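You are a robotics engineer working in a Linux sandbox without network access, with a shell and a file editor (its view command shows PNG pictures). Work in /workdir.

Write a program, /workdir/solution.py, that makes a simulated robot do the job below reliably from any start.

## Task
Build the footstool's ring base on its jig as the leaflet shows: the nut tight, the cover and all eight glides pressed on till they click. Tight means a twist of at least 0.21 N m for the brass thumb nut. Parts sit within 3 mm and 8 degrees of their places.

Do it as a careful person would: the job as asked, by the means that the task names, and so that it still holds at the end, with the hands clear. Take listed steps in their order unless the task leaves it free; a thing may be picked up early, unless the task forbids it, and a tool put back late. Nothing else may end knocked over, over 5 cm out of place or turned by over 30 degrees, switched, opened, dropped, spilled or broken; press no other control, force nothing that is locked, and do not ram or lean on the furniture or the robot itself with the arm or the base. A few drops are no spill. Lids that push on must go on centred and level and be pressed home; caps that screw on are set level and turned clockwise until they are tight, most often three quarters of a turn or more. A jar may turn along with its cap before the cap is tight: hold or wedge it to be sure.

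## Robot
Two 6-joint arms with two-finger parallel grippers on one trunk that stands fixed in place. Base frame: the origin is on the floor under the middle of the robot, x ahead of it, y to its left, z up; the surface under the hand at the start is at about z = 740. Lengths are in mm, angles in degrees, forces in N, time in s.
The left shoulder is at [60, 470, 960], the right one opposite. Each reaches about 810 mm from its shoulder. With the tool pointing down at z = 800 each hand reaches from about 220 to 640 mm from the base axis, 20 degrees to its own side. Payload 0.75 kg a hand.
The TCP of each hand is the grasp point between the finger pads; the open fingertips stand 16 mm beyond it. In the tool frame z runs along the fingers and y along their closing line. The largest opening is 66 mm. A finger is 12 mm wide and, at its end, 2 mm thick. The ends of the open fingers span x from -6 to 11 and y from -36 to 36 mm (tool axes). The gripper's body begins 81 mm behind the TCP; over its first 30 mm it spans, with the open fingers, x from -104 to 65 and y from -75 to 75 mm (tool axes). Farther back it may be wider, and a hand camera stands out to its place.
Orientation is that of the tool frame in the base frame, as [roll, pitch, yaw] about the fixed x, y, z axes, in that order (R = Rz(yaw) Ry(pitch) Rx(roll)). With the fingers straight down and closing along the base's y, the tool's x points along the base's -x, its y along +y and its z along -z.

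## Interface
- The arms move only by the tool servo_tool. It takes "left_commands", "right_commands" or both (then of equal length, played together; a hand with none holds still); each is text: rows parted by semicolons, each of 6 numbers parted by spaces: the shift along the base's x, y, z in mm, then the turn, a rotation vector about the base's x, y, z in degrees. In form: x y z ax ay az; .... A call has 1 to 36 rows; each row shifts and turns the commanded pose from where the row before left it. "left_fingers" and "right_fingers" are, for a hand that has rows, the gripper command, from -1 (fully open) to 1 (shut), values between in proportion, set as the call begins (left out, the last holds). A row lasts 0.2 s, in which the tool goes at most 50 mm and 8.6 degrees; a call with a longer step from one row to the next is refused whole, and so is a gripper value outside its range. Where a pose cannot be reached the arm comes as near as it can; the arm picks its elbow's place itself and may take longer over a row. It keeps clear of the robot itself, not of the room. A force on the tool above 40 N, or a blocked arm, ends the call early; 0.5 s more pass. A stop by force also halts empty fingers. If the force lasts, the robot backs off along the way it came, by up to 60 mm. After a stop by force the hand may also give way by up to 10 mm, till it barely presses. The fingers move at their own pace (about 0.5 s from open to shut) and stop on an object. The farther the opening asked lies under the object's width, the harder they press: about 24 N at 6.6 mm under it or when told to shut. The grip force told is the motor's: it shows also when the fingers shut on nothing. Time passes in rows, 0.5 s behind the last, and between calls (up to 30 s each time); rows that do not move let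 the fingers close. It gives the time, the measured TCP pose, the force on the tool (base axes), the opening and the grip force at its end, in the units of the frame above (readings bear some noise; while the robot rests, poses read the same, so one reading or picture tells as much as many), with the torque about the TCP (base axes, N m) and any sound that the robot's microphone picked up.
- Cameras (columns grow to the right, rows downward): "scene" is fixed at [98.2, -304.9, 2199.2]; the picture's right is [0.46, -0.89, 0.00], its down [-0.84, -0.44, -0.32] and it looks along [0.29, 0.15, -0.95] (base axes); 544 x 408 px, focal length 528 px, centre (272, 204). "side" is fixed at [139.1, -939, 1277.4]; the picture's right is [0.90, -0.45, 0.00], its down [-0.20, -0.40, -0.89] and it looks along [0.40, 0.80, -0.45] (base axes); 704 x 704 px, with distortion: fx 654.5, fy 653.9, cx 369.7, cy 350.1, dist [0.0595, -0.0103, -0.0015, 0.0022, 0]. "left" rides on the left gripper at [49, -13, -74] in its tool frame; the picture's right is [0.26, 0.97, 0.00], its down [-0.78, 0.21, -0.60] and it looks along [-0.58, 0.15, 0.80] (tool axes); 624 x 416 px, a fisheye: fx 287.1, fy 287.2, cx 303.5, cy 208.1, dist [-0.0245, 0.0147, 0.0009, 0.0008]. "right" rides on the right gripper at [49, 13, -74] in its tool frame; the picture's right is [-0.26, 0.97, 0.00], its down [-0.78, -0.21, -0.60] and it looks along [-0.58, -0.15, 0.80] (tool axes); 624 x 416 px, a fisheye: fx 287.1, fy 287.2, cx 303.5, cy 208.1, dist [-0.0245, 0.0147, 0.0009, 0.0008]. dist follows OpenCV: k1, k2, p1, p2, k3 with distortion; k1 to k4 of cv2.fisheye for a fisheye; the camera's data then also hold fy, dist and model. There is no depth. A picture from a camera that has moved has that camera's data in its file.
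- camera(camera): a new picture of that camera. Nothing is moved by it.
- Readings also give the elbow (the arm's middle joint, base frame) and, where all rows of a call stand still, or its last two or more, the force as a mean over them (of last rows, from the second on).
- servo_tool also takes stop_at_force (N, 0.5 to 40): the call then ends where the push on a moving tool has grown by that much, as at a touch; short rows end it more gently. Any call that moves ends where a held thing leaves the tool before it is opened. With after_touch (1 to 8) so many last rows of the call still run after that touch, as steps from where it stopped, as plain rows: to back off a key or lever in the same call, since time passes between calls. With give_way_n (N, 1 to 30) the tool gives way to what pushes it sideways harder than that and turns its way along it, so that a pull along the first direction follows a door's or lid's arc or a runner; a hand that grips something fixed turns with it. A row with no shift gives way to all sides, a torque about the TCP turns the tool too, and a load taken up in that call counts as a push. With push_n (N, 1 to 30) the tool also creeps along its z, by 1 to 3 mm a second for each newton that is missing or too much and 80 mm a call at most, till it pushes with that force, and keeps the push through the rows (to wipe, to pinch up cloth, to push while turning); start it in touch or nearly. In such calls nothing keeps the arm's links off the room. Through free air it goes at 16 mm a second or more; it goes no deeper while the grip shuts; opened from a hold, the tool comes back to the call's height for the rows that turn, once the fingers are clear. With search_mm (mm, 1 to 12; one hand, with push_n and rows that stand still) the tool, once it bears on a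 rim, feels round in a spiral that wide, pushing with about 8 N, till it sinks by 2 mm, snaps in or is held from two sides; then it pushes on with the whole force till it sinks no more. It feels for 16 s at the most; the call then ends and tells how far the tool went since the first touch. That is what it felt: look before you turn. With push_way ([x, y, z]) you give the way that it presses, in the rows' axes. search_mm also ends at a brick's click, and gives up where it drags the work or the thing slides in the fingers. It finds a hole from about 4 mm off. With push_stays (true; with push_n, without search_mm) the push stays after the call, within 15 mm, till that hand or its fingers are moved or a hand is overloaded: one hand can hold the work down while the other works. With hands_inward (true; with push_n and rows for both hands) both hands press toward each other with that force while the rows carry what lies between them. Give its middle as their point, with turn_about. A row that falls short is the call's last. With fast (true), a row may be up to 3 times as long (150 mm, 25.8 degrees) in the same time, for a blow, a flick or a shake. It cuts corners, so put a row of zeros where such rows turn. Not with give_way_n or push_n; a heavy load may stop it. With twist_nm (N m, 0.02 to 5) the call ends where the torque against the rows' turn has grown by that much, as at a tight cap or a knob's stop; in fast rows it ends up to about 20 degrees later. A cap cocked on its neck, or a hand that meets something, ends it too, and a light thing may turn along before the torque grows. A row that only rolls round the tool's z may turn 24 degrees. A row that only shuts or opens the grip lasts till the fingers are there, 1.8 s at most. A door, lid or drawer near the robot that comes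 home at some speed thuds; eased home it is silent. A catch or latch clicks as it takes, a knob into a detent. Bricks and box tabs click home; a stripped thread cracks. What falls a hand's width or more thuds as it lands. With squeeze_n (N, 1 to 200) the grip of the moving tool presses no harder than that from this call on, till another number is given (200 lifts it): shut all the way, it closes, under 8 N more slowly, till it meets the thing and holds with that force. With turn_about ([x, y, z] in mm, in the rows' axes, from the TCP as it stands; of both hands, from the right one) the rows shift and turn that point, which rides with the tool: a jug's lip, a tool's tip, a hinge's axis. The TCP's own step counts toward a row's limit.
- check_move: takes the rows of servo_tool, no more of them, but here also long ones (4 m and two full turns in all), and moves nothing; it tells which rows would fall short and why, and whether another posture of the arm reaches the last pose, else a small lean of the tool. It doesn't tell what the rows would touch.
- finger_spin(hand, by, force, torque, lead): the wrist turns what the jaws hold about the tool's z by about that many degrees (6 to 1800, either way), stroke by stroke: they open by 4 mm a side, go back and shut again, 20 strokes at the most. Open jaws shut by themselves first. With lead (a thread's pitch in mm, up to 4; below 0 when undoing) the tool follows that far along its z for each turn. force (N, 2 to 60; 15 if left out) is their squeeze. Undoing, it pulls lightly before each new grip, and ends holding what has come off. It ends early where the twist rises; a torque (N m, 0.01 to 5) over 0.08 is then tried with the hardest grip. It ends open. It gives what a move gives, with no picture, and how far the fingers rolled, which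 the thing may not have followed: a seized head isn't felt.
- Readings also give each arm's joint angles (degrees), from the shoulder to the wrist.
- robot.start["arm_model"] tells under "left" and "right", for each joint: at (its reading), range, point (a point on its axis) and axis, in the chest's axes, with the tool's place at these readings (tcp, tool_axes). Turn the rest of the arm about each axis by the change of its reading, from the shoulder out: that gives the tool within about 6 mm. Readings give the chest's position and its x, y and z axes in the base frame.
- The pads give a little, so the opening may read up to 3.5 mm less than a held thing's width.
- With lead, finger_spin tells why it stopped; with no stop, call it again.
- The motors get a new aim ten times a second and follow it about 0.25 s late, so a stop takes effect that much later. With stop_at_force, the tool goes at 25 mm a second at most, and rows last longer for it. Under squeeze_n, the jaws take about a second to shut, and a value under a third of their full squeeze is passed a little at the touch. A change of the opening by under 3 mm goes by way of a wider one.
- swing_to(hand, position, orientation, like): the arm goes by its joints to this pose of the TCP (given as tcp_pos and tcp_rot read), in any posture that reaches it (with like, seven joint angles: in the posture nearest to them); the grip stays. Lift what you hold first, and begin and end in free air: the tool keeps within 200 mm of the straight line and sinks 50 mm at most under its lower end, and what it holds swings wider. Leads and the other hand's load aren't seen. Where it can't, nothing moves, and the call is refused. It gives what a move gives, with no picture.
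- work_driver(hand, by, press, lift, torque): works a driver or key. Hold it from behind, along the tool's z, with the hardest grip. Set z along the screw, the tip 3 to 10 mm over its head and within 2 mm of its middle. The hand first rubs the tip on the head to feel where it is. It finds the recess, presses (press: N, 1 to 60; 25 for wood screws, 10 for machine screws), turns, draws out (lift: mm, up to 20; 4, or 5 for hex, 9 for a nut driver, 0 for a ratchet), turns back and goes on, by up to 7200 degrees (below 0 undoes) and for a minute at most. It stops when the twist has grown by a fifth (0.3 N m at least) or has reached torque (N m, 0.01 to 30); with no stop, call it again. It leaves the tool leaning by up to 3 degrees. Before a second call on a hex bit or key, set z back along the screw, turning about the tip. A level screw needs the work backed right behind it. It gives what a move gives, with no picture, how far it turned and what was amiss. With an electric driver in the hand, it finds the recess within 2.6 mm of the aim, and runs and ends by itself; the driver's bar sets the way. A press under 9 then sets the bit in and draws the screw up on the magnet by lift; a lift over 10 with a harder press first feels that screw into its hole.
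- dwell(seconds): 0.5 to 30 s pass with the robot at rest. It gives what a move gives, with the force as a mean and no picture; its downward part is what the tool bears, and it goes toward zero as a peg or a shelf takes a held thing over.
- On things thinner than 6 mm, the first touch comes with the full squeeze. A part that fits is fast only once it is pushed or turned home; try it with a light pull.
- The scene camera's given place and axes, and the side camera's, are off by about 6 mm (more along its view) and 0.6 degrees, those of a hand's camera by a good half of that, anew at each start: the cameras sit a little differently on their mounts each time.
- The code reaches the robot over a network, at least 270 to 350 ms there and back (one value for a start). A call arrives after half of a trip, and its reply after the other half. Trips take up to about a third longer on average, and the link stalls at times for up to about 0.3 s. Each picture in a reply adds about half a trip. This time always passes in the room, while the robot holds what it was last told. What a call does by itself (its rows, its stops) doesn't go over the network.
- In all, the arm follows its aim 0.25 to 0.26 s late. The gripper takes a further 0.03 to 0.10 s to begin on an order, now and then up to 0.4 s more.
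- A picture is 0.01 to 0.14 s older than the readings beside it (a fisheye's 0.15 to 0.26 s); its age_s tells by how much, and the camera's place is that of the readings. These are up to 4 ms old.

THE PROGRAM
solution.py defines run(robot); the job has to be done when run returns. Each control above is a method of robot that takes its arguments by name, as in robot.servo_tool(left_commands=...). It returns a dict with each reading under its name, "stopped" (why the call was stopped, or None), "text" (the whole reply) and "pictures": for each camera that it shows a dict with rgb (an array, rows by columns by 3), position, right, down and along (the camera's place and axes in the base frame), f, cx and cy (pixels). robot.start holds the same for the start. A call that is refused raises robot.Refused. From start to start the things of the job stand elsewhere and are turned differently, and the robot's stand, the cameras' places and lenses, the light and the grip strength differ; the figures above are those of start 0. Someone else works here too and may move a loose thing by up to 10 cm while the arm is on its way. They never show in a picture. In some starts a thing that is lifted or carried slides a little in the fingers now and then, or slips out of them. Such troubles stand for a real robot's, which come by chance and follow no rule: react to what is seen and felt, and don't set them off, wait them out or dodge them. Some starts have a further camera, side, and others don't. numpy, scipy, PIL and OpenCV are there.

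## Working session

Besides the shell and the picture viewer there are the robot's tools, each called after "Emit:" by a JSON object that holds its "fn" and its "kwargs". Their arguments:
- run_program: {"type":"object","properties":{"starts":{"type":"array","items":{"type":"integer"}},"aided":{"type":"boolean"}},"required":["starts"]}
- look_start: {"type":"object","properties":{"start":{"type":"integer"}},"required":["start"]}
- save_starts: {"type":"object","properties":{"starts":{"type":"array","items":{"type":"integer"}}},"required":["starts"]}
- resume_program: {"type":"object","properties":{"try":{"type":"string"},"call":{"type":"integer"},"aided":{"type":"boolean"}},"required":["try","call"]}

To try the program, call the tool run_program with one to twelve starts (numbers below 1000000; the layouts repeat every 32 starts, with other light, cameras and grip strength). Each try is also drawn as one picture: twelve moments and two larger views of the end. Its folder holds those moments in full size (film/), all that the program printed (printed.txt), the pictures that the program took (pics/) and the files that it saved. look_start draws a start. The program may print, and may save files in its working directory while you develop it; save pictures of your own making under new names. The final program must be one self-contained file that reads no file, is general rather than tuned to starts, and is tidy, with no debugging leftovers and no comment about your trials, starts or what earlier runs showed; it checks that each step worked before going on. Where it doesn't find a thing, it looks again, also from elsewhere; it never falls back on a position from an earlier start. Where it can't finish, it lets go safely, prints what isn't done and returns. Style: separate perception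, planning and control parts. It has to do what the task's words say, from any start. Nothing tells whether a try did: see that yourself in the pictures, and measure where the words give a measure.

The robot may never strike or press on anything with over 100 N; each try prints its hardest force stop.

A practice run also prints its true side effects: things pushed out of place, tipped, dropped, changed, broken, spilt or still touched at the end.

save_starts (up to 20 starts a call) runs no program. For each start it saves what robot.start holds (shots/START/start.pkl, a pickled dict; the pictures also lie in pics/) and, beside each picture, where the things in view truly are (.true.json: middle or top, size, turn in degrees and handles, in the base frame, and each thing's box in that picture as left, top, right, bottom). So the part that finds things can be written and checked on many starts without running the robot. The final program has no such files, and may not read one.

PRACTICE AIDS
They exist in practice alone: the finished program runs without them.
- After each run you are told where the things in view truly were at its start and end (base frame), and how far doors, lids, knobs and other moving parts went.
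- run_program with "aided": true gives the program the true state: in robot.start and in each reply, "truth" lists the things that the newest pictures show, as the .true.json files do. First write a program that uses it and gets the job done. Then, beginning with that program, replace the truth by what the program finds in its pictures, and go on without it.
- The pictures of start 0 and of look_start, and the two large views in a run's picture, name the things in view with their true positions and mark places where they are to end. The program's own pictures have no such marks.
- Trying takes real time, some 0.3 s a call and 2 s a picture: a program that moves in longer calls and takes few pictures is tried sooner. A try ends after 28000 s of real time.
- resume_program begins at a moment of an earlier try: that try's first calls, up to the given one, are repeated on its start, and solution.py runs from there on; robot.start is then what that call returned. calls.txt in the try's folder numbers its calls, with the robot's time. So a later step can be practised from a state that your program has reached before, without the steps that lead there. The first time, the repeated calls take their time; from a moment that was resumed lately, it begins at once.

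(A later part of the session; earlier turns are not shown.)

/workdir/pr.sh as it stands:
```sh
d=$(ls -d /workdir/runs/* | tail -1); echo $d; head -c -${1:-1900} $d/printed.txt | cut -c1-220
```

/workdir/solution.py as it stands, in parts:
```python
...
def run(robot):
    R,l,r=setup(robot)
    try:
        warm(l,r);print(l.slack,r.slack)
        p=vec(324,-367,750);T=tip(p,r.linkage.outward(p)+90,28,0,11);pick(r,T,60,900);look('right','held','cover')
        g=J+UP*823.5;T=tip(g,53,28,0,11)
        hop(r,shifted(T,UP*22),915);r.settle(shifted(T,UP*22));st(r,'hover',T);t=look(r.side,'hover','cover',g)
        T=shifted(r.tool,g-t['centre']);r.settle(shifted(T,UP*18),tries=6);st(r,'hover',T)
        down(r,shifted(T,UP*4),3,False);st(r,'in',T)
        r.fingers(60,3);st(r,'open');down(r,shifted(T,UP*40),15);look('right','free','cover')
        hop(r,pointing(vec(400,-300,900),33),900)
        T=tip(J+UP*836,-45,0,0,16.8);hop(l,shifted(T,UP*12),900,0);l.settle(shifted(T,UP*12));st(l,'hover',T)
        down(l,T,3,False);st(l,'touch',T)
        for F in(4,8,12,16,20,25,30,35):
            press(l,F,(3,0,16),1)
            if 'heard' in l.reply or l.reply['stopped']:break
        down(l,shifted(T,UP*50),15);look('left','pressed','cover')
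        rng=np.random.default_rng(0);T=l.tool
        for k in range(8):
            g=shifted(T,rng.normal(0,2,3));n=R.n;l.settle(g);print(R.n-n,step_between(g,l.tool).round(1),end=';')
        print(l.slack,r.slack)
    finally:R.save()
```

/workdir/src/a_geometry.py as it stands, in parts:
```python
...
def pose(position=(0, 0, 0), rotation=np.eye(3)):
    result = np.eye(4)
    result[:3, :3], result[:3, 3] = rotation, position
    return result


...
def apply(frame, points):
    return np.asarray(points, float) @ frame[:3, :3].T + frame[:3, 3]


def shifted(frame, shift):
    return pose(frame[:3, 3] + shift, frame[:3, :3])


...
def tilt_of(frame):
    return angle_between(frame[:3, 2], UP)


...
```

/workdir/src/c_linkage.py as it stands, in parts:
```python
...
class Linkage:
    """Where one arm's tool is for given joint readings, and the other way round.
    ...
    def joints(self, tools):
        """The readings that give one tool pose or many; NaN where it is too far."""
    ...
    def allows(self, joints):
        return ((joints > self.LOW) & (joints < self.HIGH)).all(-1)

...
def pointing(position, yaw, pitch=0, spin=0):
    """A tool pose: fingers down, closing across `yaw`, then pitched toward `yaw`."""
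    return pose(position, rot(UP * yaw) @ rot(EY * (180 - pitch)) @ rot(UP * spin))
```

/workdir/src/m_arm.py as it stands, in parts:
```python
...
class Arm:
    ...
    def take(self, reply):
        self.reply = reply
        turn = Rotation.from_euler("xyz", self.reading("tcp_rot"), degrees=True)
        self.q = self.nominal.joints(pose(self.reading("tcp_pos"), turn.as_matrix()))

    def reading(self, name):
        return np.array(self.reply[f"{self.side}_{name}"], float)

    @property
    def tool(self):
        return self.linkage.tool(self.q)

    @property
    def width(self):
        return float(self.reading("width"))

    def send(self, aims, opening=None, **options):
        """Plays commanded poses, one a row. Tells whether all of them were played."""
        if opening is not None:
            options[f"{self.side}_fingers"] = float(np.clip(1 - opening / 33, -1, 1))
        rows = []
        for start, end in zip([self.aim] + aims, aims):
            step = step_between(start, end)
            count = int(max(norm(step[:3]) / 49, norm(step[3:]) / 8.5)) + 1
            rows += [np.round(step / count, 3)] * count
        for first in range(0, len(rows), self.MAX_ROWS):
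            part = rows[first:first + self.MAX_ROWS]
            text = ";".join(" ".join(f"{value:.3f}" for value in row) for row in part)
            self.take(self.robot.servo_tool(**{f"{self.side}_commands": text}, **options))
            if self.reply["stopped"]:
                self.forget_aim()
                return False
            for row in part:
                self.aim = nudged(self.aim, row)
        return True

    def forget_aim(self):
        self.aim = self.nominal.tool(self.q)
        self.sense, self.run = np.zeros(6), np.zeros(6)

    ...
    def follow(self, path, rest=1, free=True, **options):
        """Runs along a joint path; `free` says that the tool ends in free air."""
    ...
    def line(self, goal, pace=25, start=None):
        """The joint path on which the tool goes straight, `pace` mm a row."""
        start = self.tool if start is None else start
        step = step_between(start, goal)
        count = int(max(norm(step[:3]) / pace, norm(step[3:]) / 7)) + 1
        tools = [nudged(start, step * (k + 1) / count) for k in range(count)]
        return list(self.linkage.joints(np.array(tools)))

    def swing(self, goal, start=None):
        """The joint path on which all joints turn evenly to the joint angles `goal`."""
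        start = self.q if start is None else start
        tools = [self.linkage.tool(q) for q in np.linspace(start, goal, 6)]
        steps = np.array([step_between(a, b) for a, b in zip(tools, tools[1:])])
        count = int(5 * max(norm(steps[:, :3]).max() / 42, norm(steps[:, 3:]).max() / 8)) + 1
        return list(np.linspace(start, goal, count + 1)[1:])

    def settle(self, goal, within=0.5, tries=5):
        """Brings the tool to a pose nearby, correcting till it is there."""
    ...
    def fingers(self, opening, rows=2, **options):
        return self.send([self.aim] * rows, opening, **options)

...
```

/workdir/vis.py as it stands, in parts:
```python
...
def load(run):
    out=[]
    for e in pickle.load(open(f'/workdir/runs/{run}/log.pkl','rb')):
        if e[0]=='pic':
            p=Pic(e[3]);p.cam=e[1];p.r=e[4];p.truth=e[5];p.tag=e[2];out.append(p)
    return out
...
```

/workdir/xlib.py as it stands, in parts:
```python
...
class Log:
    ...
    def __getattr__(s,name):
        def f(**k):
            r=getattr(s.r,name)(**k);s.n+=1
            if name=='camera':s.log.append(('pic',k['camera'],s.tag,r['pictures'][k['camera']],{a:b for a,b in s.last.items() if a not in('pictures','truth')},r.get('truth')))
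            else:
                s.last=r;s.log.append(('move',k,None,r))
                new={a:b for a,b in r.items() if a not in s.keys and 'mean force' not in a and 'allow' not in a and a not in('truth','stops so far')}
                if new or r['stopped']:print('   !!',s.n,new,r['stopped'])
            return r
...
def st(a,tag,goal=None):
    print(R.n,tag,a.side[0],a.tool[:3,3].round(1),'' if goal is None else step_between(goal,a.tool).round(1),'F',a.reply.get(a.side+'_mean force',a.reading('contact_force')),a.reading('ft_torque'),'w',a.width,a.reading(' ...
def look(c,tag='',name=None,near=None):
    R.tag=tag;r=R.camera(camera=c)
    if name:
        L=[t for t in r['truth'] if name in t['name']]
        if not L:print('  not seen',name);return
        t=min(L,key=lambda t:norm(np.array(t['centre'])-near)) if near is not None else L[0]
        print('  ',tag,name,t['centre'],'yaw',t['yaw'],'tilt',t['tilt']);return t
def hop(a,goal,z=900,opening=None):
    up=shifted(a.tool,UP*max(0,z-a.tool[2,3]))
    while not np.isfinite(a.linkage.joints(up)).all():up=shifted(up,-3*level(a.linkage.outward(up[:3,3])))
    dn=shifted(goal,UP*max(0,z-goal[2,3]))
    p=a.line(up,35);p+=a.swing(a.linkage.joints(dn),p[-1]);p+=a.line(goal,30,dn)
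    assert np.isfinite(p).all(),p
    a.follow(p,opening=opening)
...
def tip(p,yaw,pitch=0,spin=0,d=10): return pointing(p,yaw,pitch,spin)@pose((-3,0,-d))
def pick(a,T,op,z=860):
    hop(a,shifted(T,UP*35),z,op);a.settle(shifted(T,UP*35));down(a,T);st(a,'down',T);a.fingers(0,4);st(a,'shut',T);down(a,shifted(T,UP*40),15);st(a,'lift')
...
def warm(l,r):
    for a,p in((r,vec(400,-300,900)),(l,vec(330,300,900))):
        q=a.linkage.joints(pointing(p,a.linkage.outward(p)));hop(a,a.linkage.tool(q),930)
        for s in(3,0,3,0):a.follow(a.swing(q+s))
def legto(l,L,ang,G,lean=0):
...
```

Emit:
{"fn": "resume_program", "kwargs": {"try": "014_start5", "call": 395, "aided": true}}

```text
start 5: the program ran to its end; ended at 908 s after 89 calls; force stops 2, the hardest at 51 N; side effects: none; picture: runs/016_start5/film.png
truly, at the start (base frame, mm): stool leg middle [623.0, 345.0, 750.0], turned -49.0 degrees; stool leg middle [357.0, 451.0, 756.0], turned -105.0 degrees; stool leg middle [469.0, 373.0, 782.0], turned -90.0 degrees; stool leg middle [358.0, 252.0, 752.0], turned -179.0 degrees; stool hub middle [577.0, -197.0, 783.0], turned -172.0 degrees; clamp disc middle [547.0, -281.0, 759.0], turned -90.0 degrees; brass thumb nut middle [660.0, -288.0, 746.0], turned -166.0 degrees; hub cover middle [324.0, -367.0, 750.0], turned -177.0 degrees; ring glide middle [359.0, -262.0, 756.0], turned 41.0 degrees; ring glide middle [519.0, -400.0, 747.0], turned 60.0 degrees; ring glide middle [470.0, -335.0, 756.0], turned 37.0 degrees; ring glide middle [378.0, -407.0, 747.0], turned -88.0 degrees; ring glide middle [390.0, -117.0, 751.0], turned -178.0 degrees; ring glide middle [311.0, -287.0, 756.0], turned 89.0 degrees; ring glide middle [272.0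, -193.0, 747.0], turned 91.0 degrees; ring glide middle [484.0, -201.0, 756.0], turned -24.0 degrees
truly, at the end (base frame, mm): stool leg middle [523.0, 14.0, 820.0], turned -45.0 degrees; stool leg middle [524.0, 133.0, 820.0], turned 46.0 degrees; stool leg middle [405.0, 133.0, 820.0], turned 135.0 degrees; stool leg middle [358.0, 252.0, 752.0], turned -179.0 degrees; stool hub middle [464.0, 74.0, 789.0], turned 178.0 degrees; clamp disc middle [464.0, 74.0, 809.0], turned -137.0 degrees; brass thumb nut middle [464.0, 74.0, 819.0], turned -159.0 degrees; hub cover middle [327.0, -359.0, 750.0], turned 178.0 degrees; ring glide middle [359.0, -262.0, 756.0], turned 41.0 degrees; ring glide middle [519.0, -400.0, 747.0], turned 60.0 degrees; ring glide middle [470.0, -335.0, 756.0], turned 36.0 degrees; ring glide middle [433.0, -415.0, 747.0], turned -92.0 degrees; ring glide middle [390.0, -117.0, 751.0], turned -178.0 degrees; ring glide middle [311.0, -287.0, 756.0], turned 89.0 degrees; ring glide middle [272.0, -193.0, 747.0], turned 91.0 degrees; ring glide middle [484.0, -201.0, 756.0], turned -24.0 degrees
 3.0 mm and 0.0 degrees)'} None
   !! 49 {'left hand out of reach, approached as far as the arm can': 'row 1 (row 1: the arm would meet the other arm; short by 3.0 mm and 0.0 degrees)'} None
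49 touch l [425.6 188.2 911.7] [-40.5 116.4  58.9   0.9   0.7   7.1] F [-3.6  4.   1.2] [-0.2   0.08 -0.03] w 0.1 17.2
50 press4 l [385.4 303.1 964. ]  F [6.28, -3.5, 0.15] [-0.02 -0.07  0.12] w 0.1 17.1
51 press8 l [ 345.3  418.  1016.2]  F [5.43, -1.5, 1.27] [-0.04 -0.1   0.05] w 0.1 17.5
52 press12 l [ 303.2  530.3 1064.9]  F [-0.57, -0.88, -3.82] [-0.01 -0.14  0.09] w 0.1 17.3
53 press16 l [ 263.7  639.8 1117.8]  F [-4.15, -3.01, -4.28] [ 0.04 -0.11  0.07] w 0.1 16.7
   !! 54 {'stopped in row 3 (left hand)': 'the force on the tool passed its limit at 47 N (the readings are from after the stop); the commanded pose is now the measured one'} stopped in row 3 (left hand): the force on the tool passed its limit at 47 N (the readings are from after the stop); the commanded pose is now the measured one
54 press20 l [ 258.9  653.6 1133. ]  F [ 0.9 -0.5  2.7] [ 0.19 -0.1   0.12] w 0.1 0.0
   !! 55 {'left hand out of reach, approached as far as the arm can': 'row 36 (row 36: the arm would meet the other arm; short by 8.0 mm and 1.0 degrees)'} None
   !! 56 {'left hand out of reach, approached as far as the arm can': 'row 1 (row 1: the arm would meet the other arm; short by 15.0 mm and 1.0 degrees)'} None
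   pressed cover [327.0, -359.0, 750.0] yaw 178.0 tilt 0
5 [ 0.7 -0.7  0.3 -0.  -0.2 -0.1];1 [ 0.3 -0.   0.7 -0.3 -0.   0. ];1 [-0.2 -0.3  0.6  0.  -0.3  0.2];5 [0.  1.1 0.5 0.1 0.2 0.2];   !! 71 {'left hand out of reach, approached as far as the arm can': 'row 1 (row 1: the arm would meet the other arm; short by 10.0 mm and 2.0 degrees)'} None
5 [ 0.7  0.8  2.7 -0.4 -0.4  0.3];   !! 76 {'left hand out of reach, approached as far as the arm can': 'row 1 (row 1: the arm would meet the other arm; short by 3.0 mm and 1.0 degrees)'} None
   !! 78 {'left hand out of reach, approached as far as the arm can': 'row 1 (row 1: the arm would meet the other arm; short by 3.0 mm and 1.0 degrees)'} None
   !! 79 {'left hand out of reach, approached as far as the arm can': 'row 1 (row 1: the arm would meet the other arm; short by 3.0 mm and 1.0 degrees)'} None
5 [-2.4  1.5  1.5 -0.4 -0.4  0.4];5 [-0.5  0.9 -1.4 -0.1  0.4  0. ];   !! 85 {'the left wrist leant on something, up to 5 N': ''} None
5 [ 0.1 -0.6 -0.7 -0.   0.1 -0.3];[0.38 0.73 0.42 0.11 0.16 0.27] [0.33 0.94 0.56 0.05 0.18 0.18]
```

```bash
cd /workdir; sh pr.sh 1900
```

```text
/workdir/runs/016_start5
[0.3  0.65 0.42 0.11 0.09 0.27] [0.3  0.79 0.61 0.12 0.12 0.29]
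   !! 11 {'right hand out of reach, approached as far as the arm can': 'row 17 (row 17: joint 6 at its end (1 is at the shoulder); short by 23.0 mm and 0.0 degrees)'} None
17 down r [ 328.7 -370.8  766.7] [ 3.8 -1.5  5.6  0.  -0.2 -0.5] F [-6.3 -3.7 21.1] [-0.51  0.47 -0.02] w 61.0 2.6
   !! 18 {'stopped in row 1 (right hand)': 'the force on the tool passed its limit at 51 N (the readings are from after the stop); the commanded pose is now the measured one'} stopped in row 1 (right hand): the force on 
18 shut r [ 325.4 -373.2  766.4] [ 0.4 -3.8  5.3  0.5  1.  -0.9] F [-11.49, -6.57, 24.86] [ 0.01 -0.19 -0.14] w 39.8 0.1
19 lift r [ 316.9 -372.1  800.9]  F [ 4.  -0.4 -4.8] [ 0.   -0.12 -0.01] w 40.5 0.0
   held cover [327.0, -359.0, 750.0] yaw 178.0 tilt 0
   !! 21 {'right hand out of reach, approached as far as the arm can': 'row 15 (row 15: joint 4 at its end (1 is at the shoulder); short by 12.0 mm and 3.0 degrees)'} None
   !! 22 {'right hand out of reach, approached as far as the arm can': 'row 3 (row 3: joint 4 at its end (1 is at the shoulder); short by 26.0 mm and 4.0 degrees)'} None
   !! 23 {'right hand out of reach, approached as far as the arm can': 'row 2 (row 2: joint 4 at its end (1 is at the shoulder); short by 13.0 mm and 3.0 degrees)'} None
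   !! 24 {'right hand out of reach, approached as far as the arm can': 'row 2 (row 2: joint 4 at its end (1 is at the shoulder); short by 23.0 mm and 4.0 degrees)'} None
   !! 25 {'right hand out of reach, approached as far as the arm can': 'row 1 (row 1: joint 4 at its end (1 is at the shoulder); short by 13.0 mm and 3.0 degrees)'} None
   !! 26 {'right hand out of reach, approached as far as the arm can': 'row 1 (row 1: joint 4 at its end (1 is at the shoulder); short by 10.0 mm and 3.0 degrees)'} None
26 hover r [472.1  49.1 865.3] [  9.6 -22.9  30.7   2.    2.5   5. ] F [-5.  -7.4  1.6] [-0.09  0.06  0.07] w 40.5 0.0
   hover cover [327.0, -359.0, 750.0] yaw 178.0 tilt 0
33 hover r [386.7 131.2 864.8] [-222.4 -350.9  -74.     0.6    1.1    9.4] F [-2.01, -3.16, -0.4] [-0.06 -0.04  0.03] w 40.5 0.1
37 in r [387.8 136.  856.3] [-221.3 -346.1  -82.5    0.5    1.6    9.3] F [6.68, 11.98, -1.93] [-0.09  0.01 -0.06] w 40.5 0.1
38 open r [388.2 137.1 867.7]  F [-3.26, -5.61, -0.72] [ 0.09 -0.08 -0.06] w 60.5 0.1
   free cover [327.0, -359.0, 750.0] yaw 178.0 tilt 0
   !! 41 {'right hand out of reach, approached as far as the arm can': 'row 4 (row 4: joint 4 at its end (1 is at the shoulder); short by 26.0 mm and 4.0 degrees)'} None
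   !! 42 {'left hand out of reach, approached as far as the arm can': 'row 6 (row 6: the arm would meet the other arm; short by 25.0 mm and 1.0 degrees)'} None
   !! 43 {'left hand out of reach, approached as far as the arm can': 'row 1 (row 1: the arm would meet the other arm; short by 24.0 mm and 1.0 degrees)'} None
   !! 44 {'left hand out of reach, approached as far as the arm can': 'row 1 (row 1: the arm would meet the other arm; short by 22.0 mm and 1.0 degrees)'} None
   !! 45 {'left hand out of reach, approached as far as the arm can': 'row 1 (row 1: the arm would meet the other arm; short by 22.0 mm and 1.0 degrees)'} None
   !! 46 {'left hand out of reach, approached as far as the arm can': 'row 1 (row 1: the arm would meet the other arm; short by 21.0 mm and 1.0 degrees)'} None
   !! 47 {'left hand out of reach, approached as far as the arm can': 'row 1 (row 1: the arm would meet the other arm; short by 22.0 mm and 1.0 degrees)'} None
47 hover l [425.6 188.3 911.5] [-40.5 116.5  58.7   0.9   0.7   7.1] F [-3.9  3.6  2.2] [-0.25  0.12 -0.02] w 0.1 18.1
   !! 48 {'left hand out of reach, approached as far as the arm can': 'row 3 (row 3: the arm would meet the other arm; short by 3.0 mm and 0.0 degrees)'} None
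   !! 49 {'left hand out of reach, approached as far as the arm can': 'row 1 (row 1: the arm would meet the other arm; short by 3.0 mm and 0.0 degrees)'} None
49 touch l [425.6 188.2 911.7] [-40.5 116.4  58.9   0.9   0.7   7.1] F [-3.6  4.   1.2] [-0.2   0.08 -0.03] w 0.1 17.2
50 press4 l [385.4 303.1 964. ]  F [6.28, -3.5, 0.15] [-0.02 -0.07  0.12] w 0.1 17.1
51 press8 l [ 345.3  418.  1016.2]  F [5.43, -1.5, 1.27] [-0.04 -0.1   0.05] w 0.1 17.5
52 press12 l [ 303.2  530.3 1064.9]  F [-0.57, -0.88, -3.82] [-0.01 -0.14  0.09] w 0.1 17.3
53 press16 l [ 263.7  639
```

View /workdir/runs/016_start5/film.png

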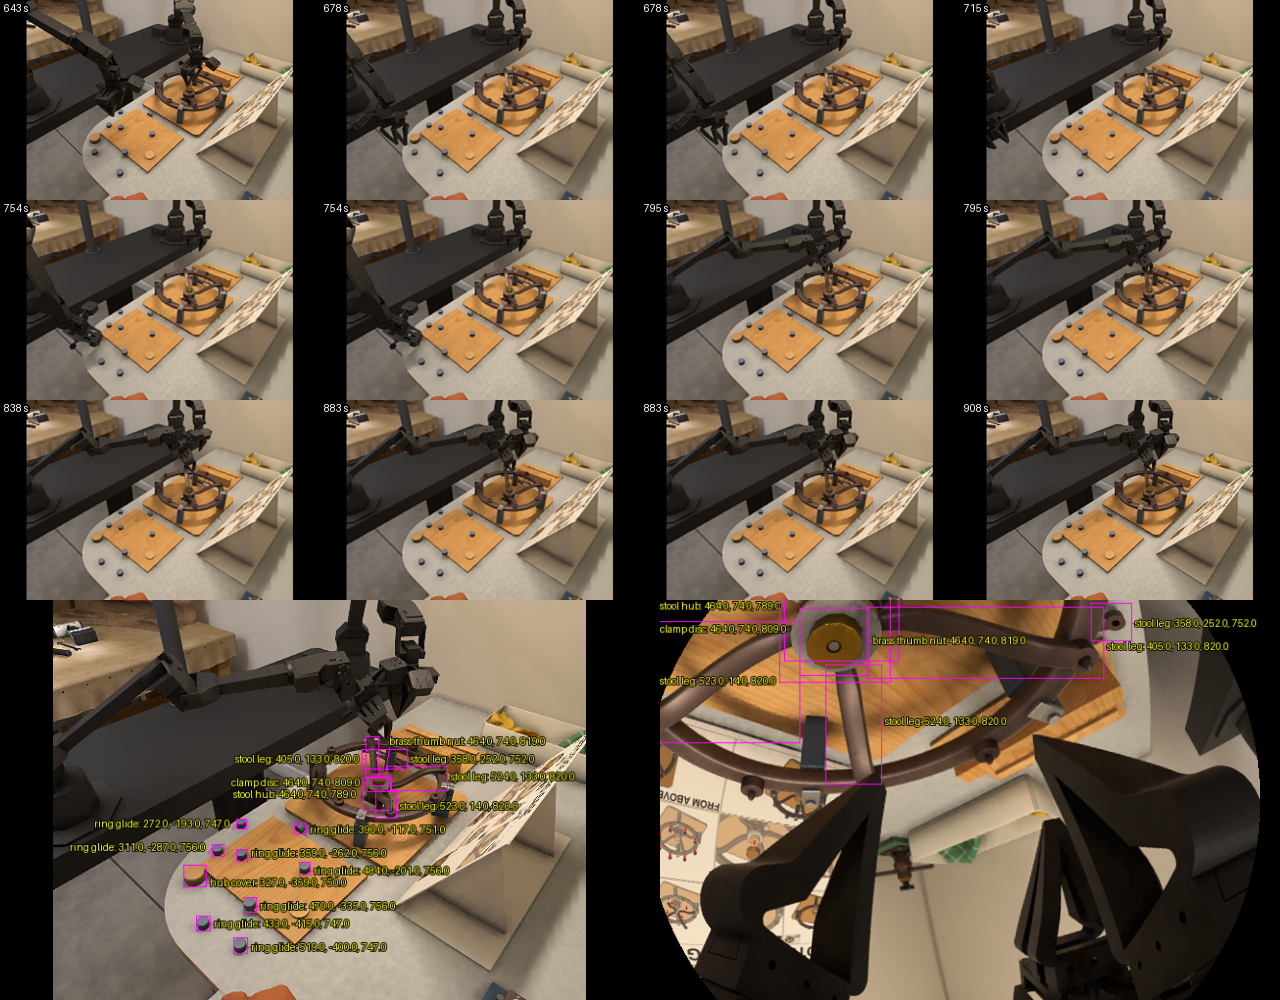

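```bash
cd /workdir; cat > t.py <<'E'
import pickle,numpy as np
L=pickle.load(open('runs/016_start5/log.pkl','rb'))
for i,e in enumerate(L[:24]):
    if e[0]=='move' and i>3:print(i+1,e[3]['right_joint angles'],e[3]['right_tcp_pos'],len(e[1].get('right_commands','').split(';')))
print(L[10][3]['text'][:1500])
E
python3 t.py
```

```text
5 [25.9, 10.6, 0.0, 109.2, -176.6, -58.7, 176.3] [396.6, -295.3, 895.3] 3
6 [25.9, 10.6, 0.0, 109.2, -176.6, -58.7, 176.3] [397.0, -295.2, 895.8] 1
7 [25.9, 10.5, 0.0, 109.2, -176.6, -58.7, 176.3] [397.1, -295.0, 896.0] 1
8 [25.9, 10.5, 0.0, 109.1, -176.6, -58.7, 176.3] [397.3, -294.9, 896.4] 1
9 [25.9, 10.5, 0.0, 109.1, -176.6, -58.7, 176.3] [397.7, -294.9, 896.7] 1
10 [25.8, 10.5, 0.0, 109.1, -176.6, -58.7, 176.3] [397.9, -294.8, 897.0] 1
11 [-0.6, 5.6, 0.0, 148.5, -110.0, -34.3, 4.3] [318.5, -367.0, 817.8] 18
12 [4.0, 16.0, 0.0, 133.4, -146.3, -43.7, 41.5] [321.7, -374.7, 791.2] 5
13 [4.2, 16.0, 0.0, 133.8, -146.0, -43.7, 41.2] [317.7, -373.8, 790.2] 2
14 [4.3, 16.1, 0.0, 133.6, -145.8, -43.4, 40.7] [320.8, -373.3, 790.4] 2
15 [4.3, 15.3, 0.0, 133.7, -146.1, -44.0, 41.7] [319.9, -372.7, 794.2] 2
16 [4.2, 16.7, 0.0, 134.0, -145.9, -43.5, 40.9] [315.5, -374.0, 786.8] 2
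17 [3.8, 22.0, 0.0, 133.2, -142.3, -39.2, 36.1] [322.2, -375.0, 761.3] 5
18 [3.1, 22.2, 0.0, 133.3, -142.4, -40.1, 36.2] [318.6, -377.5, 760.8] 4
19 [3.9, 14.6, 0.0, 134.7, -147.2, -44.9, 41.7] [311.3, -376.4, 795.3] 4
21 [42.7, 43.9, 0.0, 54.1, -175.3, -63.6, 150.2] [499.4, -44.4, 904.5] 21
22 [47.0, 46.7, 0.0, 52.3, -175.5, -57.4, 158.3] [483.7, 3.9, 893.4] 7
23 [49.2, 49.0, 0.0, 51.5, -175.5, -52.8, 164.0] [475.1, 30.7, 879.7] 5
24 [50.3, 50.7, 0.0, 50.2, -175.5, -51.3, 166.9] [470.5, 44.0, 871.0] 4
time: 743.8
left_tcp_pos: [332.2, 301.8, 901.6]
left_tcp_rot: [-178.7, -1.1, 151.2]
left_contact_force: [0.4, -1.2, -2.7]
left_ft_torque: [0.01, 0.05, 0.0]
left_width: 46.3
left_finger_force: 0.0
left_joint angles: [30.9, 1.7, 0.0, 119.9, 1.5, 59.6, 1.3]
left_elbow: [120.5, 435.3, 1257.9]
right_tcp_pos: [318.5, -367.0, 817.8]
right_tcp_rot: [-155.3, 24.4, -62.0]
right_contact_force: [0.7, 1.6, 1.5]
right_ft_torque: [0.08, 0.01, 0.02]
right_width: 59.8
right_finger_force: 0.0
right_joint angles: [-0.6, 5.6, 0.0, 148.5, -110.0, -34.3, 4.3]
right_elbow: [147.3, -469.8, 1251.6]
right hand out of reach, approached as far as the arm can: row 17 (row 17: joint 6 at its end (1 is at the shoulder); short by 23.0 mm and 0.0 degrees)
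right joints allow a turn about the tool's z of: [350.0, 0.0]
chest position: [0.0, -0.1, 960.0]
chest axes: [[1.0, 0.0, 0.0], [0.0, 1.0, 0.0], [0.0, 0.0, 1.0]]
```

```bash
cd /workdir; python3 - <<'E'
s=open('src/m_arm.py').read()
s=s.replace('''            if self.reply["stopped"]:
''','''            if self.reply["stopped"] or any("out of reach" in key for key in self.reply):
''')
s=s.replace('''    def forget_aim(self):''','''    def unflip(self):
        """Takes the wrist back to its usual posture, if it has turned over."""
        if self.reading("joint angles")[5] < 0:
            like = np.insert(self.q, 2, 0).round(1).tolist()
            self.take(self.robot.swing_to(
                hand=self.side, position=self.reading("tcp_pos").tolist(),
                orientation=self.reading("tcp_rot").tolist(), like=like))
            self.forget_aim()

    def forget_aim(self):''')
open('src/m_arm.py','w').write(s)
s=open('xlib.py').read()
s=s.replace("hop(a,a.linkage.tool(q),930)\n","hop(a,a.linkage.tool(q),930);a.unflip()\n").replace("print('   !!',s.n,new,r['stopped'])","print('   !!',s.n,str(new)[:230])")
open('xlib.py','w').write(s)
s=open('solution.py').read()
s=s.replace("    finally:","""        # hand-over of the upside-down leg
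        Ls=pickle.load(open('/workdir/v/legs5.pkl','rb'));Ls=Ls if isinstance(Ls,list) else list(Ls.values())
        L=[x for x in Ls if tilt_of(x)>120][0]
        hop(l,pointing(vec(380,280,900),-30),920)
        gs=lambda x,z,bs:[tip(vec(x,0,z),y,b*(1 if y==0 else -1),0,9) for b in bs for y in(0,180)]
        G1=min([G for G in gs(44,16,range(120,240,10)) if l.linkage.allows(l.linkage.joints(L@G))],key=lambda G:(L@G)[2,2])
        print('G1',(L@G1)[:3,2],apply(L@G1,(3,0,16.8)))
        pick(l,L@G1,36,880);look('left','held','leg',l.tool[:3,3])
        Rs=Rotation.random(3000,random_state=1).as_matrix();best=None
        for z in(950,1000,1050,1100):
          for G2 in gs(80,40,(-30,-20,-10)):
            M=np.tile(np.eye(4),(3000,1,1));M[:,:3,:3]=Rs;M[:,:3,3]=vec(430,0,z)-Rs@vec(64,0,25)
            a=l.linkage.joints(M@G1);b=r.linkage.joints(M@G2)
            m=np.nan_to_num(np.minimum(np.minimum(a-Linkage.LOW,Linkage.HIGH-a),np.minimum(b-Linkage.LOW,Linkage.HIGH-b)).min(1),nan=-99);k=m.argmax();print(z,m[k].round(),end=';')
            if best is None or m[k]>best[0]:best=(m[k],M[k],G2,a[k],b[k])
        _,M,G2,a,b=best;print(a,b)
        l.follow(l.line(shifted(l.tool,UP*150)));l.follow(l.swing(a));l.settle(M@G1);st(l,'meet',M@G1)
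        T=M@G2;pre=T@pose((0,0,-50));r.follow(r.line(shifted(r.tool,UP*80)));r.follow(r.swing(r.linkage.joints(T@pose((0,0,-90)))),opening=40);r.follow(r.line(pre));r.settle(pre);st(r,'pre',pre)
        t=look('right','meet','leg',M[:3,3]);print(apply(M,(64,0,25)));look('left','meet');look('side','meet')
        T=shifted(T,np.clip(t['centre']-apply(M,(64,0,25)),-4,4))
        r.follow(r.line(T,8));r.settle(T,1,2);st(r,'at',T);r.fingers(0,4);st(r,'shut',T);look('side','both');l.fingers(40,3);st(l,'open');l.follow(l.line(l.tool@pose((0,0,-70)),15));st(r,'has',T);look('right','has','leg',M[:3,3])
    finally:""")
open('solution.py','w').write(s)
E
python3 -c "
import pickle;d=pickle.load(open('v/legs5.pkl','rb'));print(type(d),len(d),type(d[0]))"
```

```text
<class 'list'> 4 <class 'numpy.ndarray'>
```

Emit:
{"fn": "resume_program", "kwargs": {"try": "014_start5", "call": 395, "aided": true}}

```text
start 5: the program ran to its end; ended at 933 s after 108 calls; force stops 4, the hardest at 54 N; side effects: rb jig was pushed out of place; picture: runs/017_start5/film.png
truly, at the start (base frame, mm): stool leg middle [623.0, 345.0, 750.0], turned -49.0 degrees; stool leg middle [357.0, 451.0, 756.0], turned -105.0 degrees; stool leg middle [469.0, 373.0, 782.0], turned -90.0 degrees; stool leg middle [358.0, 252.0, 752.0], turned -179.0 degrees; stool hub middle [577.0, -197.0, 783.0], turned -172.0 degrees; clamp disc middle [547.0, -281.0, 759.0], turned -90.0 degrees; brass thumb nut middle [660.0, -288.0, 746.0], turned -166.0 degrees; hub cover middle [324.0, -367.0, 750.0], turned -177.0 degrees; ring glide middle [359.0, -262.0, 756.0], turned 41.0 degrees; ring glide middle [519.0, -400.0, 747.0], turned 60.0 degrees; ring glide middle [470.0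, -335.0, 756.0], turned 37.0 degrees; ring glide middle [378.0, -407.0, 747.0], turned -88.0 degrees; ring glide middle [390.0, -117.0, 751.0], turned -178.0 degrees; ring glide middle [311.0, -287.0, 756.0], turned 89.0 degrees; ring glide middle [272.0, -193.0, 747.0], turned 91.0 degrees; ring glide middle [484.0, -201.0, 756.0], turned -24.0 degrees
truly, at the end (base frame, mm): stool leg middle [491.0, 67.0, 820.0], turned -38.0 degrees; stool leg middle [477.0, 185.0, 820.0], turned 52.0 degrees; stool leg middle [359.0, 171.0, 820.0], turned 141.0 degrees; stool leg middle [340.0, 286.0, 752.0], turned -175.0 degrees; stool hub middle [425.0, 119.0, 789.0], turned -174.0 degrees; clamp disc middle [425.0, 119.0, 809.0], turned -130.0 degrees; brass thumb nut middle [425.0, 119.0, 819.0], turned -152.0 degrees; hub cover middle [339.0, -357.0, 750.0], turned -176.0 degrees; ring glide middle [359.0, -262.0, 756.0], turned 41.0 degrees; ring glide middle [519.0, -400.0, 747.0], turned 60.0 degrees; ring glide middle [470.0, -335.0, 756.0], turned 36.0 degrees; ring glide middle [378.0, -407.0, 747.0], turned -88.0 degrees; ring glide middle [390.0, -117.0, 751.0], turned -178.0 degrees; ring glide middle [311.0, -287.0, 756.0], turned 89.0 degrees; ring glide middle [272.0, -193.0, 747.0], turned 91.0 degrees; ring glide middle [484.0, -201.0, 756.0], turned -24.0 degrees
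52.17 745.02]
   !! 81 {'left hand out of reach, approached as far as the arm can': 'row 1 (row 1: the arm would meet the other arm; short by 33.0 mm and 1.0 degrees)'}
   !! 83 {'stopped in row 3 (left hand)': 'the force on the tool passed its limit at 54 N (the readings are from after the stop); the commanded pose is now the measured one'}
   !! 84 {'stopped in row 10 (left hand)': 'the force on the tool passed its limit at 40 N (the readings are from after the stop); the commanded pose is now the measured one'}
84 down l [391.  194.7 823.7] [  8.5 -57.4  62.   -6.6  -7.6  -4. ] F [ 1.2 -1.5 -1.7] [-0.02  0.01 -0.04] w 28.4 0.0
85 shut l [390.2 195.4 823.6] [  7.7 -56.7  61.9  -6.3  -7.5  -4.2] F [-0.18, -0.14, 0.04] [-0.04 -0.12 -0.06] w 0.1 15.9
86 lift l [386.2 213.3 819.6]  F [ 11.  -25.3   9.4] [ 0.48 -0.13  0.01] w 0.1 14.9
   held leg [364.0, 161.0, 820.0] yaw 142.0 tilt 0
950 29.0;950 28.0;950 21.0;950 21.0;950 15.0;950 14.0;1000 32.0;1000 32.0;1000 25.0;1000 25.0;1000 22.0;1000 22.0;1050 36.0;1050 36.0;1050 32.0;1050 32.0;1050 28.0;1050 27.0;1100 41.0;1100 41.0;1100 39.0;1100 39.0;1100 32.0;1100 30.0;[ 37.52  19.49  75.88  52.81  53.4  115.73] [ 34.9   21.97  75.82  71.46  58.55 -87.27]
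   !! 89 {'left hand out of reach, approached as far as the arm can': 'row 13 (row 13: the arm would meet the other arm; short by 18.0 mm and 7.0 degrees)'}
   !! 90 {'left hand out of reach, approached as far as the arm can': 'row 1 (row 1: the arm would meet the other arm; short by 21.0 mm and 6.0 degrees)'}
90 meet l [ 428.7   71.7 1023.6] [  1.6  49.3 -61.5  16.2 -12.7 -13.1] F [-8.5 14.3 -7.2] [ 0.23  0.   -0.25] w 0.1 15.5
   !! 92 {'stopped in row 4 (right hand)': 'the force on the tool passed its limit at 40 N (the readings are from after the stop); the commanded pose is now the measured one'}
98 pre r [ 438.3  -73.2 1130.2] [-0.3  0.4 -1.4  0.   0.3  0.1] F [1.4 0.7 3.6] [-0.11  0.    0.06] w 39.6 0.1
   meet leg [491.0, 67.0, 820.0] yaw -38.0 tilt 0
[ 430.    0. 1100.]
103 at r [ 437.4  -21.5 1114. ] [ 0.1  0.5  0.6 -0.1 -0.4  0.2] F [-7.2 -5.3 -1.4] [ 0.12  0.06 -0.11] w 39.6 0.0
104 shut r [ 437.4  -21.2 1114.2] [ 0.1  0.7  0.7 -0.2 -0.5  0.3] F [-7.55, -5.67, -1.77] [ 0.06 -0.02 -0.07] w 0.1 16.8
106 open l [ 421.6   57.  1040.7]  F [-2.55, 1.43, -1.19] [ 0.02 -0.07  0.03] w 40.1 0.1
107 has r [ 437.4  -21.2 1114.2] [ 0.1  0.7  0.7 -0.2 -0.5  0.3] F [-7.55, -5.67, -1.77] [ 0.06 -0.02 -0.07] w 0.1 16.8
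   has leg [491.0, 67.0, 820.0] yaw -38.0 tilt 0
```

```bash
cd /workdir; sh pr.sh 1900 | cut -c1-200; cat > t.py <<'E'
import pickle,numpy as np
L=pickle.load(open('runs/017_start5/log.pkl','rb'))
for i,e in enumerate(L[:30]):
    if e[0]=='move' and i>3 and i%2:print(i+1,e[3]['right_joint angles'],e[3]['right_tcp_pos'],len(e[1].get('right_commands','').split(';')))
E
python3 t.py
```

```text
/workdir/runs/017_start5
   !! 1 {'right hand out of reach, approached as far as the arm can': 'row 1 (row 1: joint 6 at its end (1 is at the shoulder); short by 25.0 mm and 2.0 degrees)'}
   !! 3 {'right hand out of reach, approached as far as the arm can': 'row 10 (row 10: joint 6 at its end (1 is at the shoulder); short by 4.0 mm and 4.0 degrees)'}
   !! 4 {'right hand out of reach, approached as far as the arm can': 'row 2 (row 2: joint 6 at its end (1 is at the shoulder); short by 26.0 mm and 7.0 degrees)'}
   !! 5 {'right hand out of reach, approached as far as the arm can': 'row 1 (row 1: joint 6 at its end (1 is at the shoulder); short by 5.0 mm and 6.0 degrees)'}
   !! 6 {'right hand out of reach, approached as far as the arm can': 'row 1 (row 1: joint 6 at its end (1 is at the shoulder); short by 7.0 mm and 3.0 degrees)'}
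[0.27 0.69 0.41 0.21 0.09 0.27] [0.3  0.75 0.4  0.12 0.15 0.22]
   !! 18 {'stopped in row 6 (right hand)': 'the force on the tool passed its limit at 47 N (the readings are from after the stop); the commanded pose is now the measured one'}
18 down r [ 326.4 -369.1  780.5] [ 1.4  0.2 19.4  1.4  0.3 -1.1] F [-0.3  0.3 -0.8] [-0.15 -0.2  -0.12] w 62.0 0.3
19 shut r [ 327.5 -369.5  781.6] [ 2.6 -0.2 20.5  1.2 -0.  -1. ] F [-2.16, -1.18, 5.63] [-0.01  0.   -0.13] w 0.1 17.4
20 lift r [ 324.7 -370.4  800.6]  F [ 2.7 -0.6 -4.7] [ 0.02 -0.14 -0.01] w 0.1 17.1
   held cover [339.0, -357.0, 750.0] yaw -176.0 tilt 0
   !! 22 {'right hand out of reach, approached as far as the arm can': 'row 15 (row 15: joint 4 at its end (1 is at the shoulder); short by 12.0 mm and 3.0 degrees)'}
   !! 23 {'right hand out of reach, approached as far as the arm can': 'row 3 (row 3: joint 4 at its end (1 is at the shoulder); short by 14.0 mm and 3.0 degrees)'}
23 hover r [485.3  -0.6 879.1] [ 22.8 -72.6  44.5  -3.8   3.2  10.3] F [-8.5 -9.5  0.5] [-0.17  0.    0.09] w 0.1 17.5
   hover cover [339.0, -357.0, 750.0] yaw -176.0 tilt 0
30 hover r [385.9  98.4 873.4] [-224.3 -331.9  -79.2    0.1    1.    11.3] F [1.27, 1.58, -0.12] [ 0.   -0.02 -0.01] w 0.1 17.4
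34 in r [395.1 109.6 879.7] [-215.2 -320.8  -72.9    0.6    1.    11.2] F [-0.02, 0.64, 1.34] [-0.09  0.06  0.04] w 0.1 16.7
35 open r [394.5 107.  864.9]  F [6.5, 11.93, -1.08] [-0.11  0.01 -0.01] w 59.7 0.1
   free cover [339.0, -357.0, 750.0] yaw -176.0 tilt 0
   !! 38 {'right hand out of reach, approached as far as the arm can': 'row 3 (row 3: joint 4 at its end (1 is at the shoulder); short by 9.0 mm and 3.0 degrees)'}
   !! 39 {'left hand out of reach, approached as far as the arm can': 'row 7 (row 7: the arm would meet the other arm; short by 28.0 mm and 2.0 degrees)'}
   !! 40 {'left hand out of reach, approached as far as the arm can': 'row 1 (row 1: the arm would meet the other arm; short by 26.0 mm and 2.0 degrees)'}
40 hover l [435.6 168.1 907.4] [-30.5  96.2  54.6   0.8   1.1   6.3] F [-7.9  6.2 -1.4] [-0.01 -0.08  0.12] w 0.0 17.1
   !! 41 {'left hand out of reach, approached as far as the arm can': 'row 1 (row 1: the arm would meet the other arm; short by 7.0 mm and 0.0 degrees)'}
41 touch l [435.7 167.9 907.5] [-30.4  96.   54.7   0.8   1.1   6.3] F [-7.5  5.9 -0.8] [ 0.   -0.13  0.13] w 0.0 17.6
42 press4 l [434.1 169.1 899.3]  F [-5.76, 4.49, 0.46] [0.04 0.05 0.12] w 0.0 17.6
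43 press8 l [432.3 171.  886.4]  F [-0.61, 0.89, 2.12] [0.04 0.   0.1 ] w 0.0 17.2
44 press12 l [428.9 173.2 867.6]  F [0.76, -0.76, 1.99] [0.04 0.09 0.12] w 0.0 17.6
45 press16 l [424.7 176.7 847.2]  F [0.86, -0.81, 2.3] [0.07 0.   0.06] w 0.0 18.2
46 press20 l [418.4 181.5 823.3]  F [1.35, -1.06, 2.58] [0.09 0.02 0.06] w 0.0 17.5
47 press25 l [410.4 177.2 805.2]  F [4.64, -6.87, 8.5] [ 0.45  0.19 -0.12] w 0.0 17.6
48 press30 l [408.7 174.9 795.7]  F [6.47, -5.88, 20.83] [ 0.56  0.27 -0.24] w 0.0 16.3
49 press35 l [409.4 174.3 793.6]  F [0.49, -0.28, 32.33] [ 0.71  0.32 -0.31] w 0.0 17.2
   !! 50 {'left hand out of reach, approached as far as the arm can': 'row 3 (row 3: the arm would meet the other arm; short by 4.0 mm and 0.0 degrees)'}
   pressed cover [339.0, -357.0, 750.0] yaw -176.0 tilt 0
   !! 52 {'left hand out of reach, approached as far as the arm can': 'row 1 (row 1: the arm would meet the other arm; short by 3.0 mm and 0.0 degrees)'}
1 [-0.1 -0.3 -0.3 -0.1 -0.1 -0. ];0 [-0.   0.5  0.3 -0.1 -0.1 -0. ];5 [ 0.7 -0.2 -1.5  0.1 -0.3 -0.2];5 [ 2.   1.2  1.3 -0.1 -0.2 -0. ];5 [ 2.4  4.4 -0.3  0.4  0.5 -0.1];   !! 69 {'left hand out of re
2 [-0.1  3.1 -1.1  0.5  0.3  0.2];5 [-1.2 -3.1  1.3 -0.3 -0.2 -0.2];5 [-1.  -2.6 -0.2 -0.4 -0.3 -0.1];[0.27 0.69 0.41 0.21 0.09 0.27] [0.3  0.75 0.4  0.12 0.15 0.22]
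   !! 80 {'left hand out of reach, approached as far as the arm can': 'row 1 (row 1: the arm would meet the other arm; short by 26.0 mm and 1.0 degrees)'}
G1 [-0.03  0.01 -1.  ] [378.93 252.17 745.02]
   !! 81 {'left hand out of reach, approached as far as the arm can': 'row 1 (row 1: the arm would meet the other arm; short by 33.0 mm and 1.0 degrees)'}
   !! 83 {'stopped in row 3 (left hand)': 'the force on the tool passed its limit at 54 N (the readings are from after the stop); the commanded pose is now the measured one'}
   !! 84 {'stopped in row 10 (left hand)': 'the force on the tool passed its limit at 40 N (the readings are from after the stop); the commanded pose is now the measured one'}
84 down l [391.  194.7 823.7] [  8.5 -57.4  62.   -6.6  -7.6  -4. ] F [ 1.2 -1.5
6 [27.9, 10.6, 0.0, 113.7, -172.8, -55.1, 175.3] [372.1, -281.3, 876.3] 3
8 [27.9, 10.6, 0.0, 113.6, -172.9, -55.2, 175.3] [372.9, -281.1, 876.3] 1
10 [27.9, 10.7, 0.0, 113.5, -172.9, -55.2, 175.3] [373.2, -281.1, 876.4] 1
12 [3.8, 16.9, 0.0, 132.6, -146.2, -45.5, 41.8] [319.6, -373.3, 790.7] 18
14 [4.3, 16.6, 0.0, 133.8, -146.2, -43.6, 41.5] [316.4, -373.9, 787.4] 2
16 [4.3, 16.4, 0.0, 133.7, -145.9, -43.6, 41.5] [317.8, -373.0, 788.6] 2
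18 [3.3, 19.5, 0.0, 133.6, -142.3, -41.8, 37.2] [319.7, -373.4, 774.7] 6
20 [4.5, 14.9, 0.0, 133.6, -147.4, -44.2, 42.5] [319.4, -374.5, 795.2] 3
22 [43.0, 43.3, 0.0, 55.1, -175.3, -62.3, 150.2] [497.8, -42.1, 905.4] 21
26 [59.7, 56.3, 0.0, 38.3, -175.3, -62.1, 162.2] [381.5, 107.5, 870.3] 18
28 [59.7, 56.3, 0.0, 38.2, -175.3, -62.0, 162.2] [381.1, 108.5, 871.2] 18
30 [59.8, 56.2, 0.0, 38.3, -175.3, -62.0, 162.2] [380.5, 109.2, 871.5] 18
```

```bash
cd /workdir; cat > t.py <<'E'
import pickle,numpy as np
L=pickle.load(open('runs/017_start5/log.pkl','rb'))
print(L[0][3]['right_joint angles']);print(L[1][1]);print(L[1][3]['right_joint angles'],L[1][3]['time'],L[0][3]['time'])
s=pickle.load(open('shots/5/start.pkl','rb'))['arm_model']['right']
print(s if not isinstance(s,dict) else {k:(v if k!='joints' else [j['range'] for j in v]) for k,v in s.items()})
E
python3 t.py
```

```text
[21.4, -19.7, 0.0, 157.4, -88.3, -1.4, 150.6]
{'hand': 'right', 'position': [329.4, -359.1, 893.2], 'orientation': [140.7, 17.3, 133.4], 'like': [21.5, -19.8, 0.0, 157.5, 91.7, 1.3, -29.3]}
[21.4, -19.6, 0.0, 157.6, -86.5, -1.3, 148.7] 726.1 721.6
{'at': [35.22, 10.6, 0.0, 82.4, -0.04, 88.15, 34.98], 'range': [[-175.0, 175.0], [-104.0, 70.0], [0.0, 0.0], [2.0, 178.0], [-175.0, 175.0], [-105.0, 126.0], [-175.0, 175.0]], 'point': [[60.0, -470.0, -48.1], [60.0, -470.0, 0.0], [60.0, -470.0, 0.0], [152.9, -404.4, 283.9], [316.1, -289.2, 273.5], [397.6, -231.6, 268.3], [396.0, -232.9, 163.5]], 'axis': [[0.0, 0.0, 1.0], [-0.5767, 0.8169, 0.0], [0.0, 0.0, 0.0], [-0.5767, 0.8169, 0.0], [0.8158, 0.5759, -0.0523], [-0.5767, 0.8169, -0.0006], [-0.016, -0.012, -0.9998]], 'slides': [False, False, False, False, False, False, False], 'tcp': [394.5, -234.1, 68.5], 'tool_axes': [[-0.9999, -0.0033, 0.0152], [-0.0035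, 0.9999, -0.012], [-0.0152, -0.012, -0.9998]]}
```

```bash
cd /workdir; python3 - <<'E'
s=open('src/m_arm.py').read()
a=s.index('    def unflip');b=s.index('    def forget_aim')
s=s[:a]+'''    @property
    def flipped(self):
        return self.reading("joint angles")[5] < 0

    def unflip(self, joints):
        """Takes a wrist that has turned over back to these joint angles."""
        goal = self.nominal.tool(joints)
        angles = Rotation.from_matrix(goal[:3, :3]).as_euler("xyz", degrees=True)
        self.take(self.robot.swing_to(
            hand=self.side, position=goal[:3, 3].tolist(), orientation=angles.tolist(),
            like=np.insert(joints, 2, 0).tolist()))
        self.forget_aim()

'''+s[b:]
open('src/m_arm.py','w').write(s)
s=open('xlib.py').read()
s=s.replace("hop(a,a.linkage.tool(q),930);a.unflip()\n","a.unflip(q) if a.flipped else hop(a,a.linkage.tool(q),930)\n").replace("str(new)[:230])","str(new)[:230]);s.bad=s.bad+('heard' not in new);assert s.bad<3").replace("s.n=0","s.n=0;s.bad=0")
open('xlib.py','w').write(s)
E
```

```text
(no output)
```

Emit:
{"fn": "resume_program", "kwargs": {"try": "014_start5", "call": 395, "aided": true}}

```text
start 5: the program crashed; ended at 856 s after 90 calls; force stops 3, the hardest at 49 N; side effects: rb jig is still touched; picture: runs/018_start5/film.png
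truly, at the start (base frame, mm): stool leg middle [623.0, 345.0, 750.0], turned -49.0 degrees; stool leg middle [357.0, 451.0, 756.0], turned -105.0 degrees; stool leg middle [469.0, 373.0, 782.0], turned -90.0 degrees; stool leg middle [358.0, 252.0, 752.0], turned -179.0 degrees; stool hub middle [577.0, -197.0, 783.0], turned -172.0 degrees; clamp disc middle [547.0, -281.0, 759.0], turned -90.0 degrees; brass thumb nut middle [660.0, -288.0, 746.0], turned -166.0 degrees; hub cover middle [324.0, -367.0, 750.0], turned -177.0 degrees; ring glide middle [359.0, -262.0, 756.0], turned 41.0 degrees; ring glide middle [519.0, -400.0, 747.0], turned 60.0 degrees; ring glide middle [470.0, -335.0, 756.0], turned 37.0 degrees; ring glide middle [378.0, -407.0, 747.0], turned -88.0 degrees; ring glide middle [390.0, -117.0, 751.0], turned -178.0 degrees; ring glide middle [311.0, -287.0, 756.0], turned 89.0 degrees; ring glide middle [272.0, -193.0, 747.0], turned 91.0 degrees; ring glide middle [484.0, -201.0, 756.0], turned -24.0 degrees
truly, at the end (base frame, mm): stool leg middle [523.0, 14.0, 820.0], turned -45.0 degrees; stool leg middle [524.0, 133.0, 820.0], turned 46.0 degrees; stool leg middle [405.0, 133.0, 820.0], turned 135.0 degrees; stool leg middle [358.0, 252.0, 752.0], turned -179.0 degrees; stool hub middle [464.0, 74.0, 789.0], turned 178.0 degrees; clamp disc middle [464.0, 74.0, 809.0], turned -137.0 degrees; brass thumb nut middle [464.0, 74.0, 819.0], turned -159.0 degrees; hub cover middle [464.0, 74.0, 824.0], turned 125.0 degrees; ring glide middle [359.0, -262.0, 756.0], turned 41.0 degrees; ring glide middle [519.0, -400.0, 747.0], turned 60.0 degrees; ring glide middle [470.0, -335.0, 756.0], turned 36.0 degrees; ring glide middle [378.0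, -407.0, 747.0], turned -88.0 degrees; ring glide middle [390.0, -117.0, 751.0], turned -178.0 degrees; ring glide middle [311.0, -287.0, 756.0], turned 89.0 degrees; ring glide middle [272.0, -193.0, 747.0], turned 91.0 degrees; ring glide middle [484.0, -201.0, 756.0], turned -24.0 degrees
1.4] [-0.03 -0.01  0.08] w 0.0 16.9
45 touch l [466.9  70.6 856.5] [ 0.7 -1.2  3.7 -0.1 -0.4  0.1] F [ 2.1 -2.2  2.7] [ 0.09  0.02 -0.13] w 0.0 17.4
46 press4 l [464.8  72.6 851.9]  F [-7.09, 6.94, 0.64] [-0.07 -0.1  -0.05] w 0.0 17.2
   !! 47 {'heard': 'snap'}
47 press8 l [465.   72.7 850.6]  F [2.71, -2.52, 8.3] [-0.16 -0.18 -0.05] w 0.0 17.4
   pressed cover [464.0, 74.0, 824.0] yaw 125.0 tilt 0
5 [ 0.6 -1.1  0.7 -0.1 -0.1 -0.1];5 [ 0.6 -0.1  0.4  0.   0.  -0.1];5 [ 1.  -0.3  1.1 -0.1 -0.3  0.3];5 [-0.6  1.1 -0.4  0.5  0.5  0.3];5 [-0.6  0.7 -1.6  0.2  0.2  0.2];5 [ 0.2  0.5  1.2 -0.3 -0.3 -0.1];5 [-0.8  0.2  0.1  0.2  0.1 -0.2];2 [ 0.3  0.  -0.4 -0.1 -0.1 -0.1];[0.24 0.65 0.29 0.12 0.15 0.34] [0.32 0.66 0.4  0.12 0.29 0.23]
G1 [-0.03  0.01 -1.  ] [378.93 252.17 745.02]
   !! 88 {'stopped in row 9 (left hand)': 'the force on the tool passed its limit at 40 N (the readings are from after the stop); the commanded pose is now the measured one'}
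   !! 89 {'stopped in row 2 (left hand)': 'the force on the tool passed its limit at 47 N (the readings are from after the stop); the commanded pose is now the measured one'}
   !! 90 {'stopped in row 4 (left hand)': 'the force on the tool passed its limit at 49 N (the readings are from after the stop); the commanded pose is now the measured one'}
Traceback (most recent call last):
  File "solution.py", line 32, in run
    pick(l,L@G1,36,880);look('left','held','leg',l.tool[:3,3])
    ~~~~^^^^^^^^^^^^^^^
  File "/workdir/xlib.py", line 48, in pick
    hop(a,shifted(T,UP*35),z,op);a.settle(shifted(T,UP*35));down(a,T);st(a,'down',T);a.fingers(0,4);st(a,'shut',T);down(a,shifted(T,UP*40),15);st(a,'lift')
                                                            ~~~~^^^^^
  File "/workdir/xlib.py", line 41, in down
    def down(a,goal,pace=8,free=True):a.follow(a.line(goal,pace),free=free)
                                      ~~~~~~~~^^^^^^^^^^^^^^^^^^^^^^^^^^^^^
  File "<string>", line 90, in follow
  File "<string>", line 49, in send
  File "/workdir/xlib.py", line 14, in f
    if new or r['stopped']:print('   !!',s.n,str(new)[:230]);s.bad=s.bad+('heard' not in new);assert s.bad<3
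                                                                                                     ^^^^^^^
AssertionError
```

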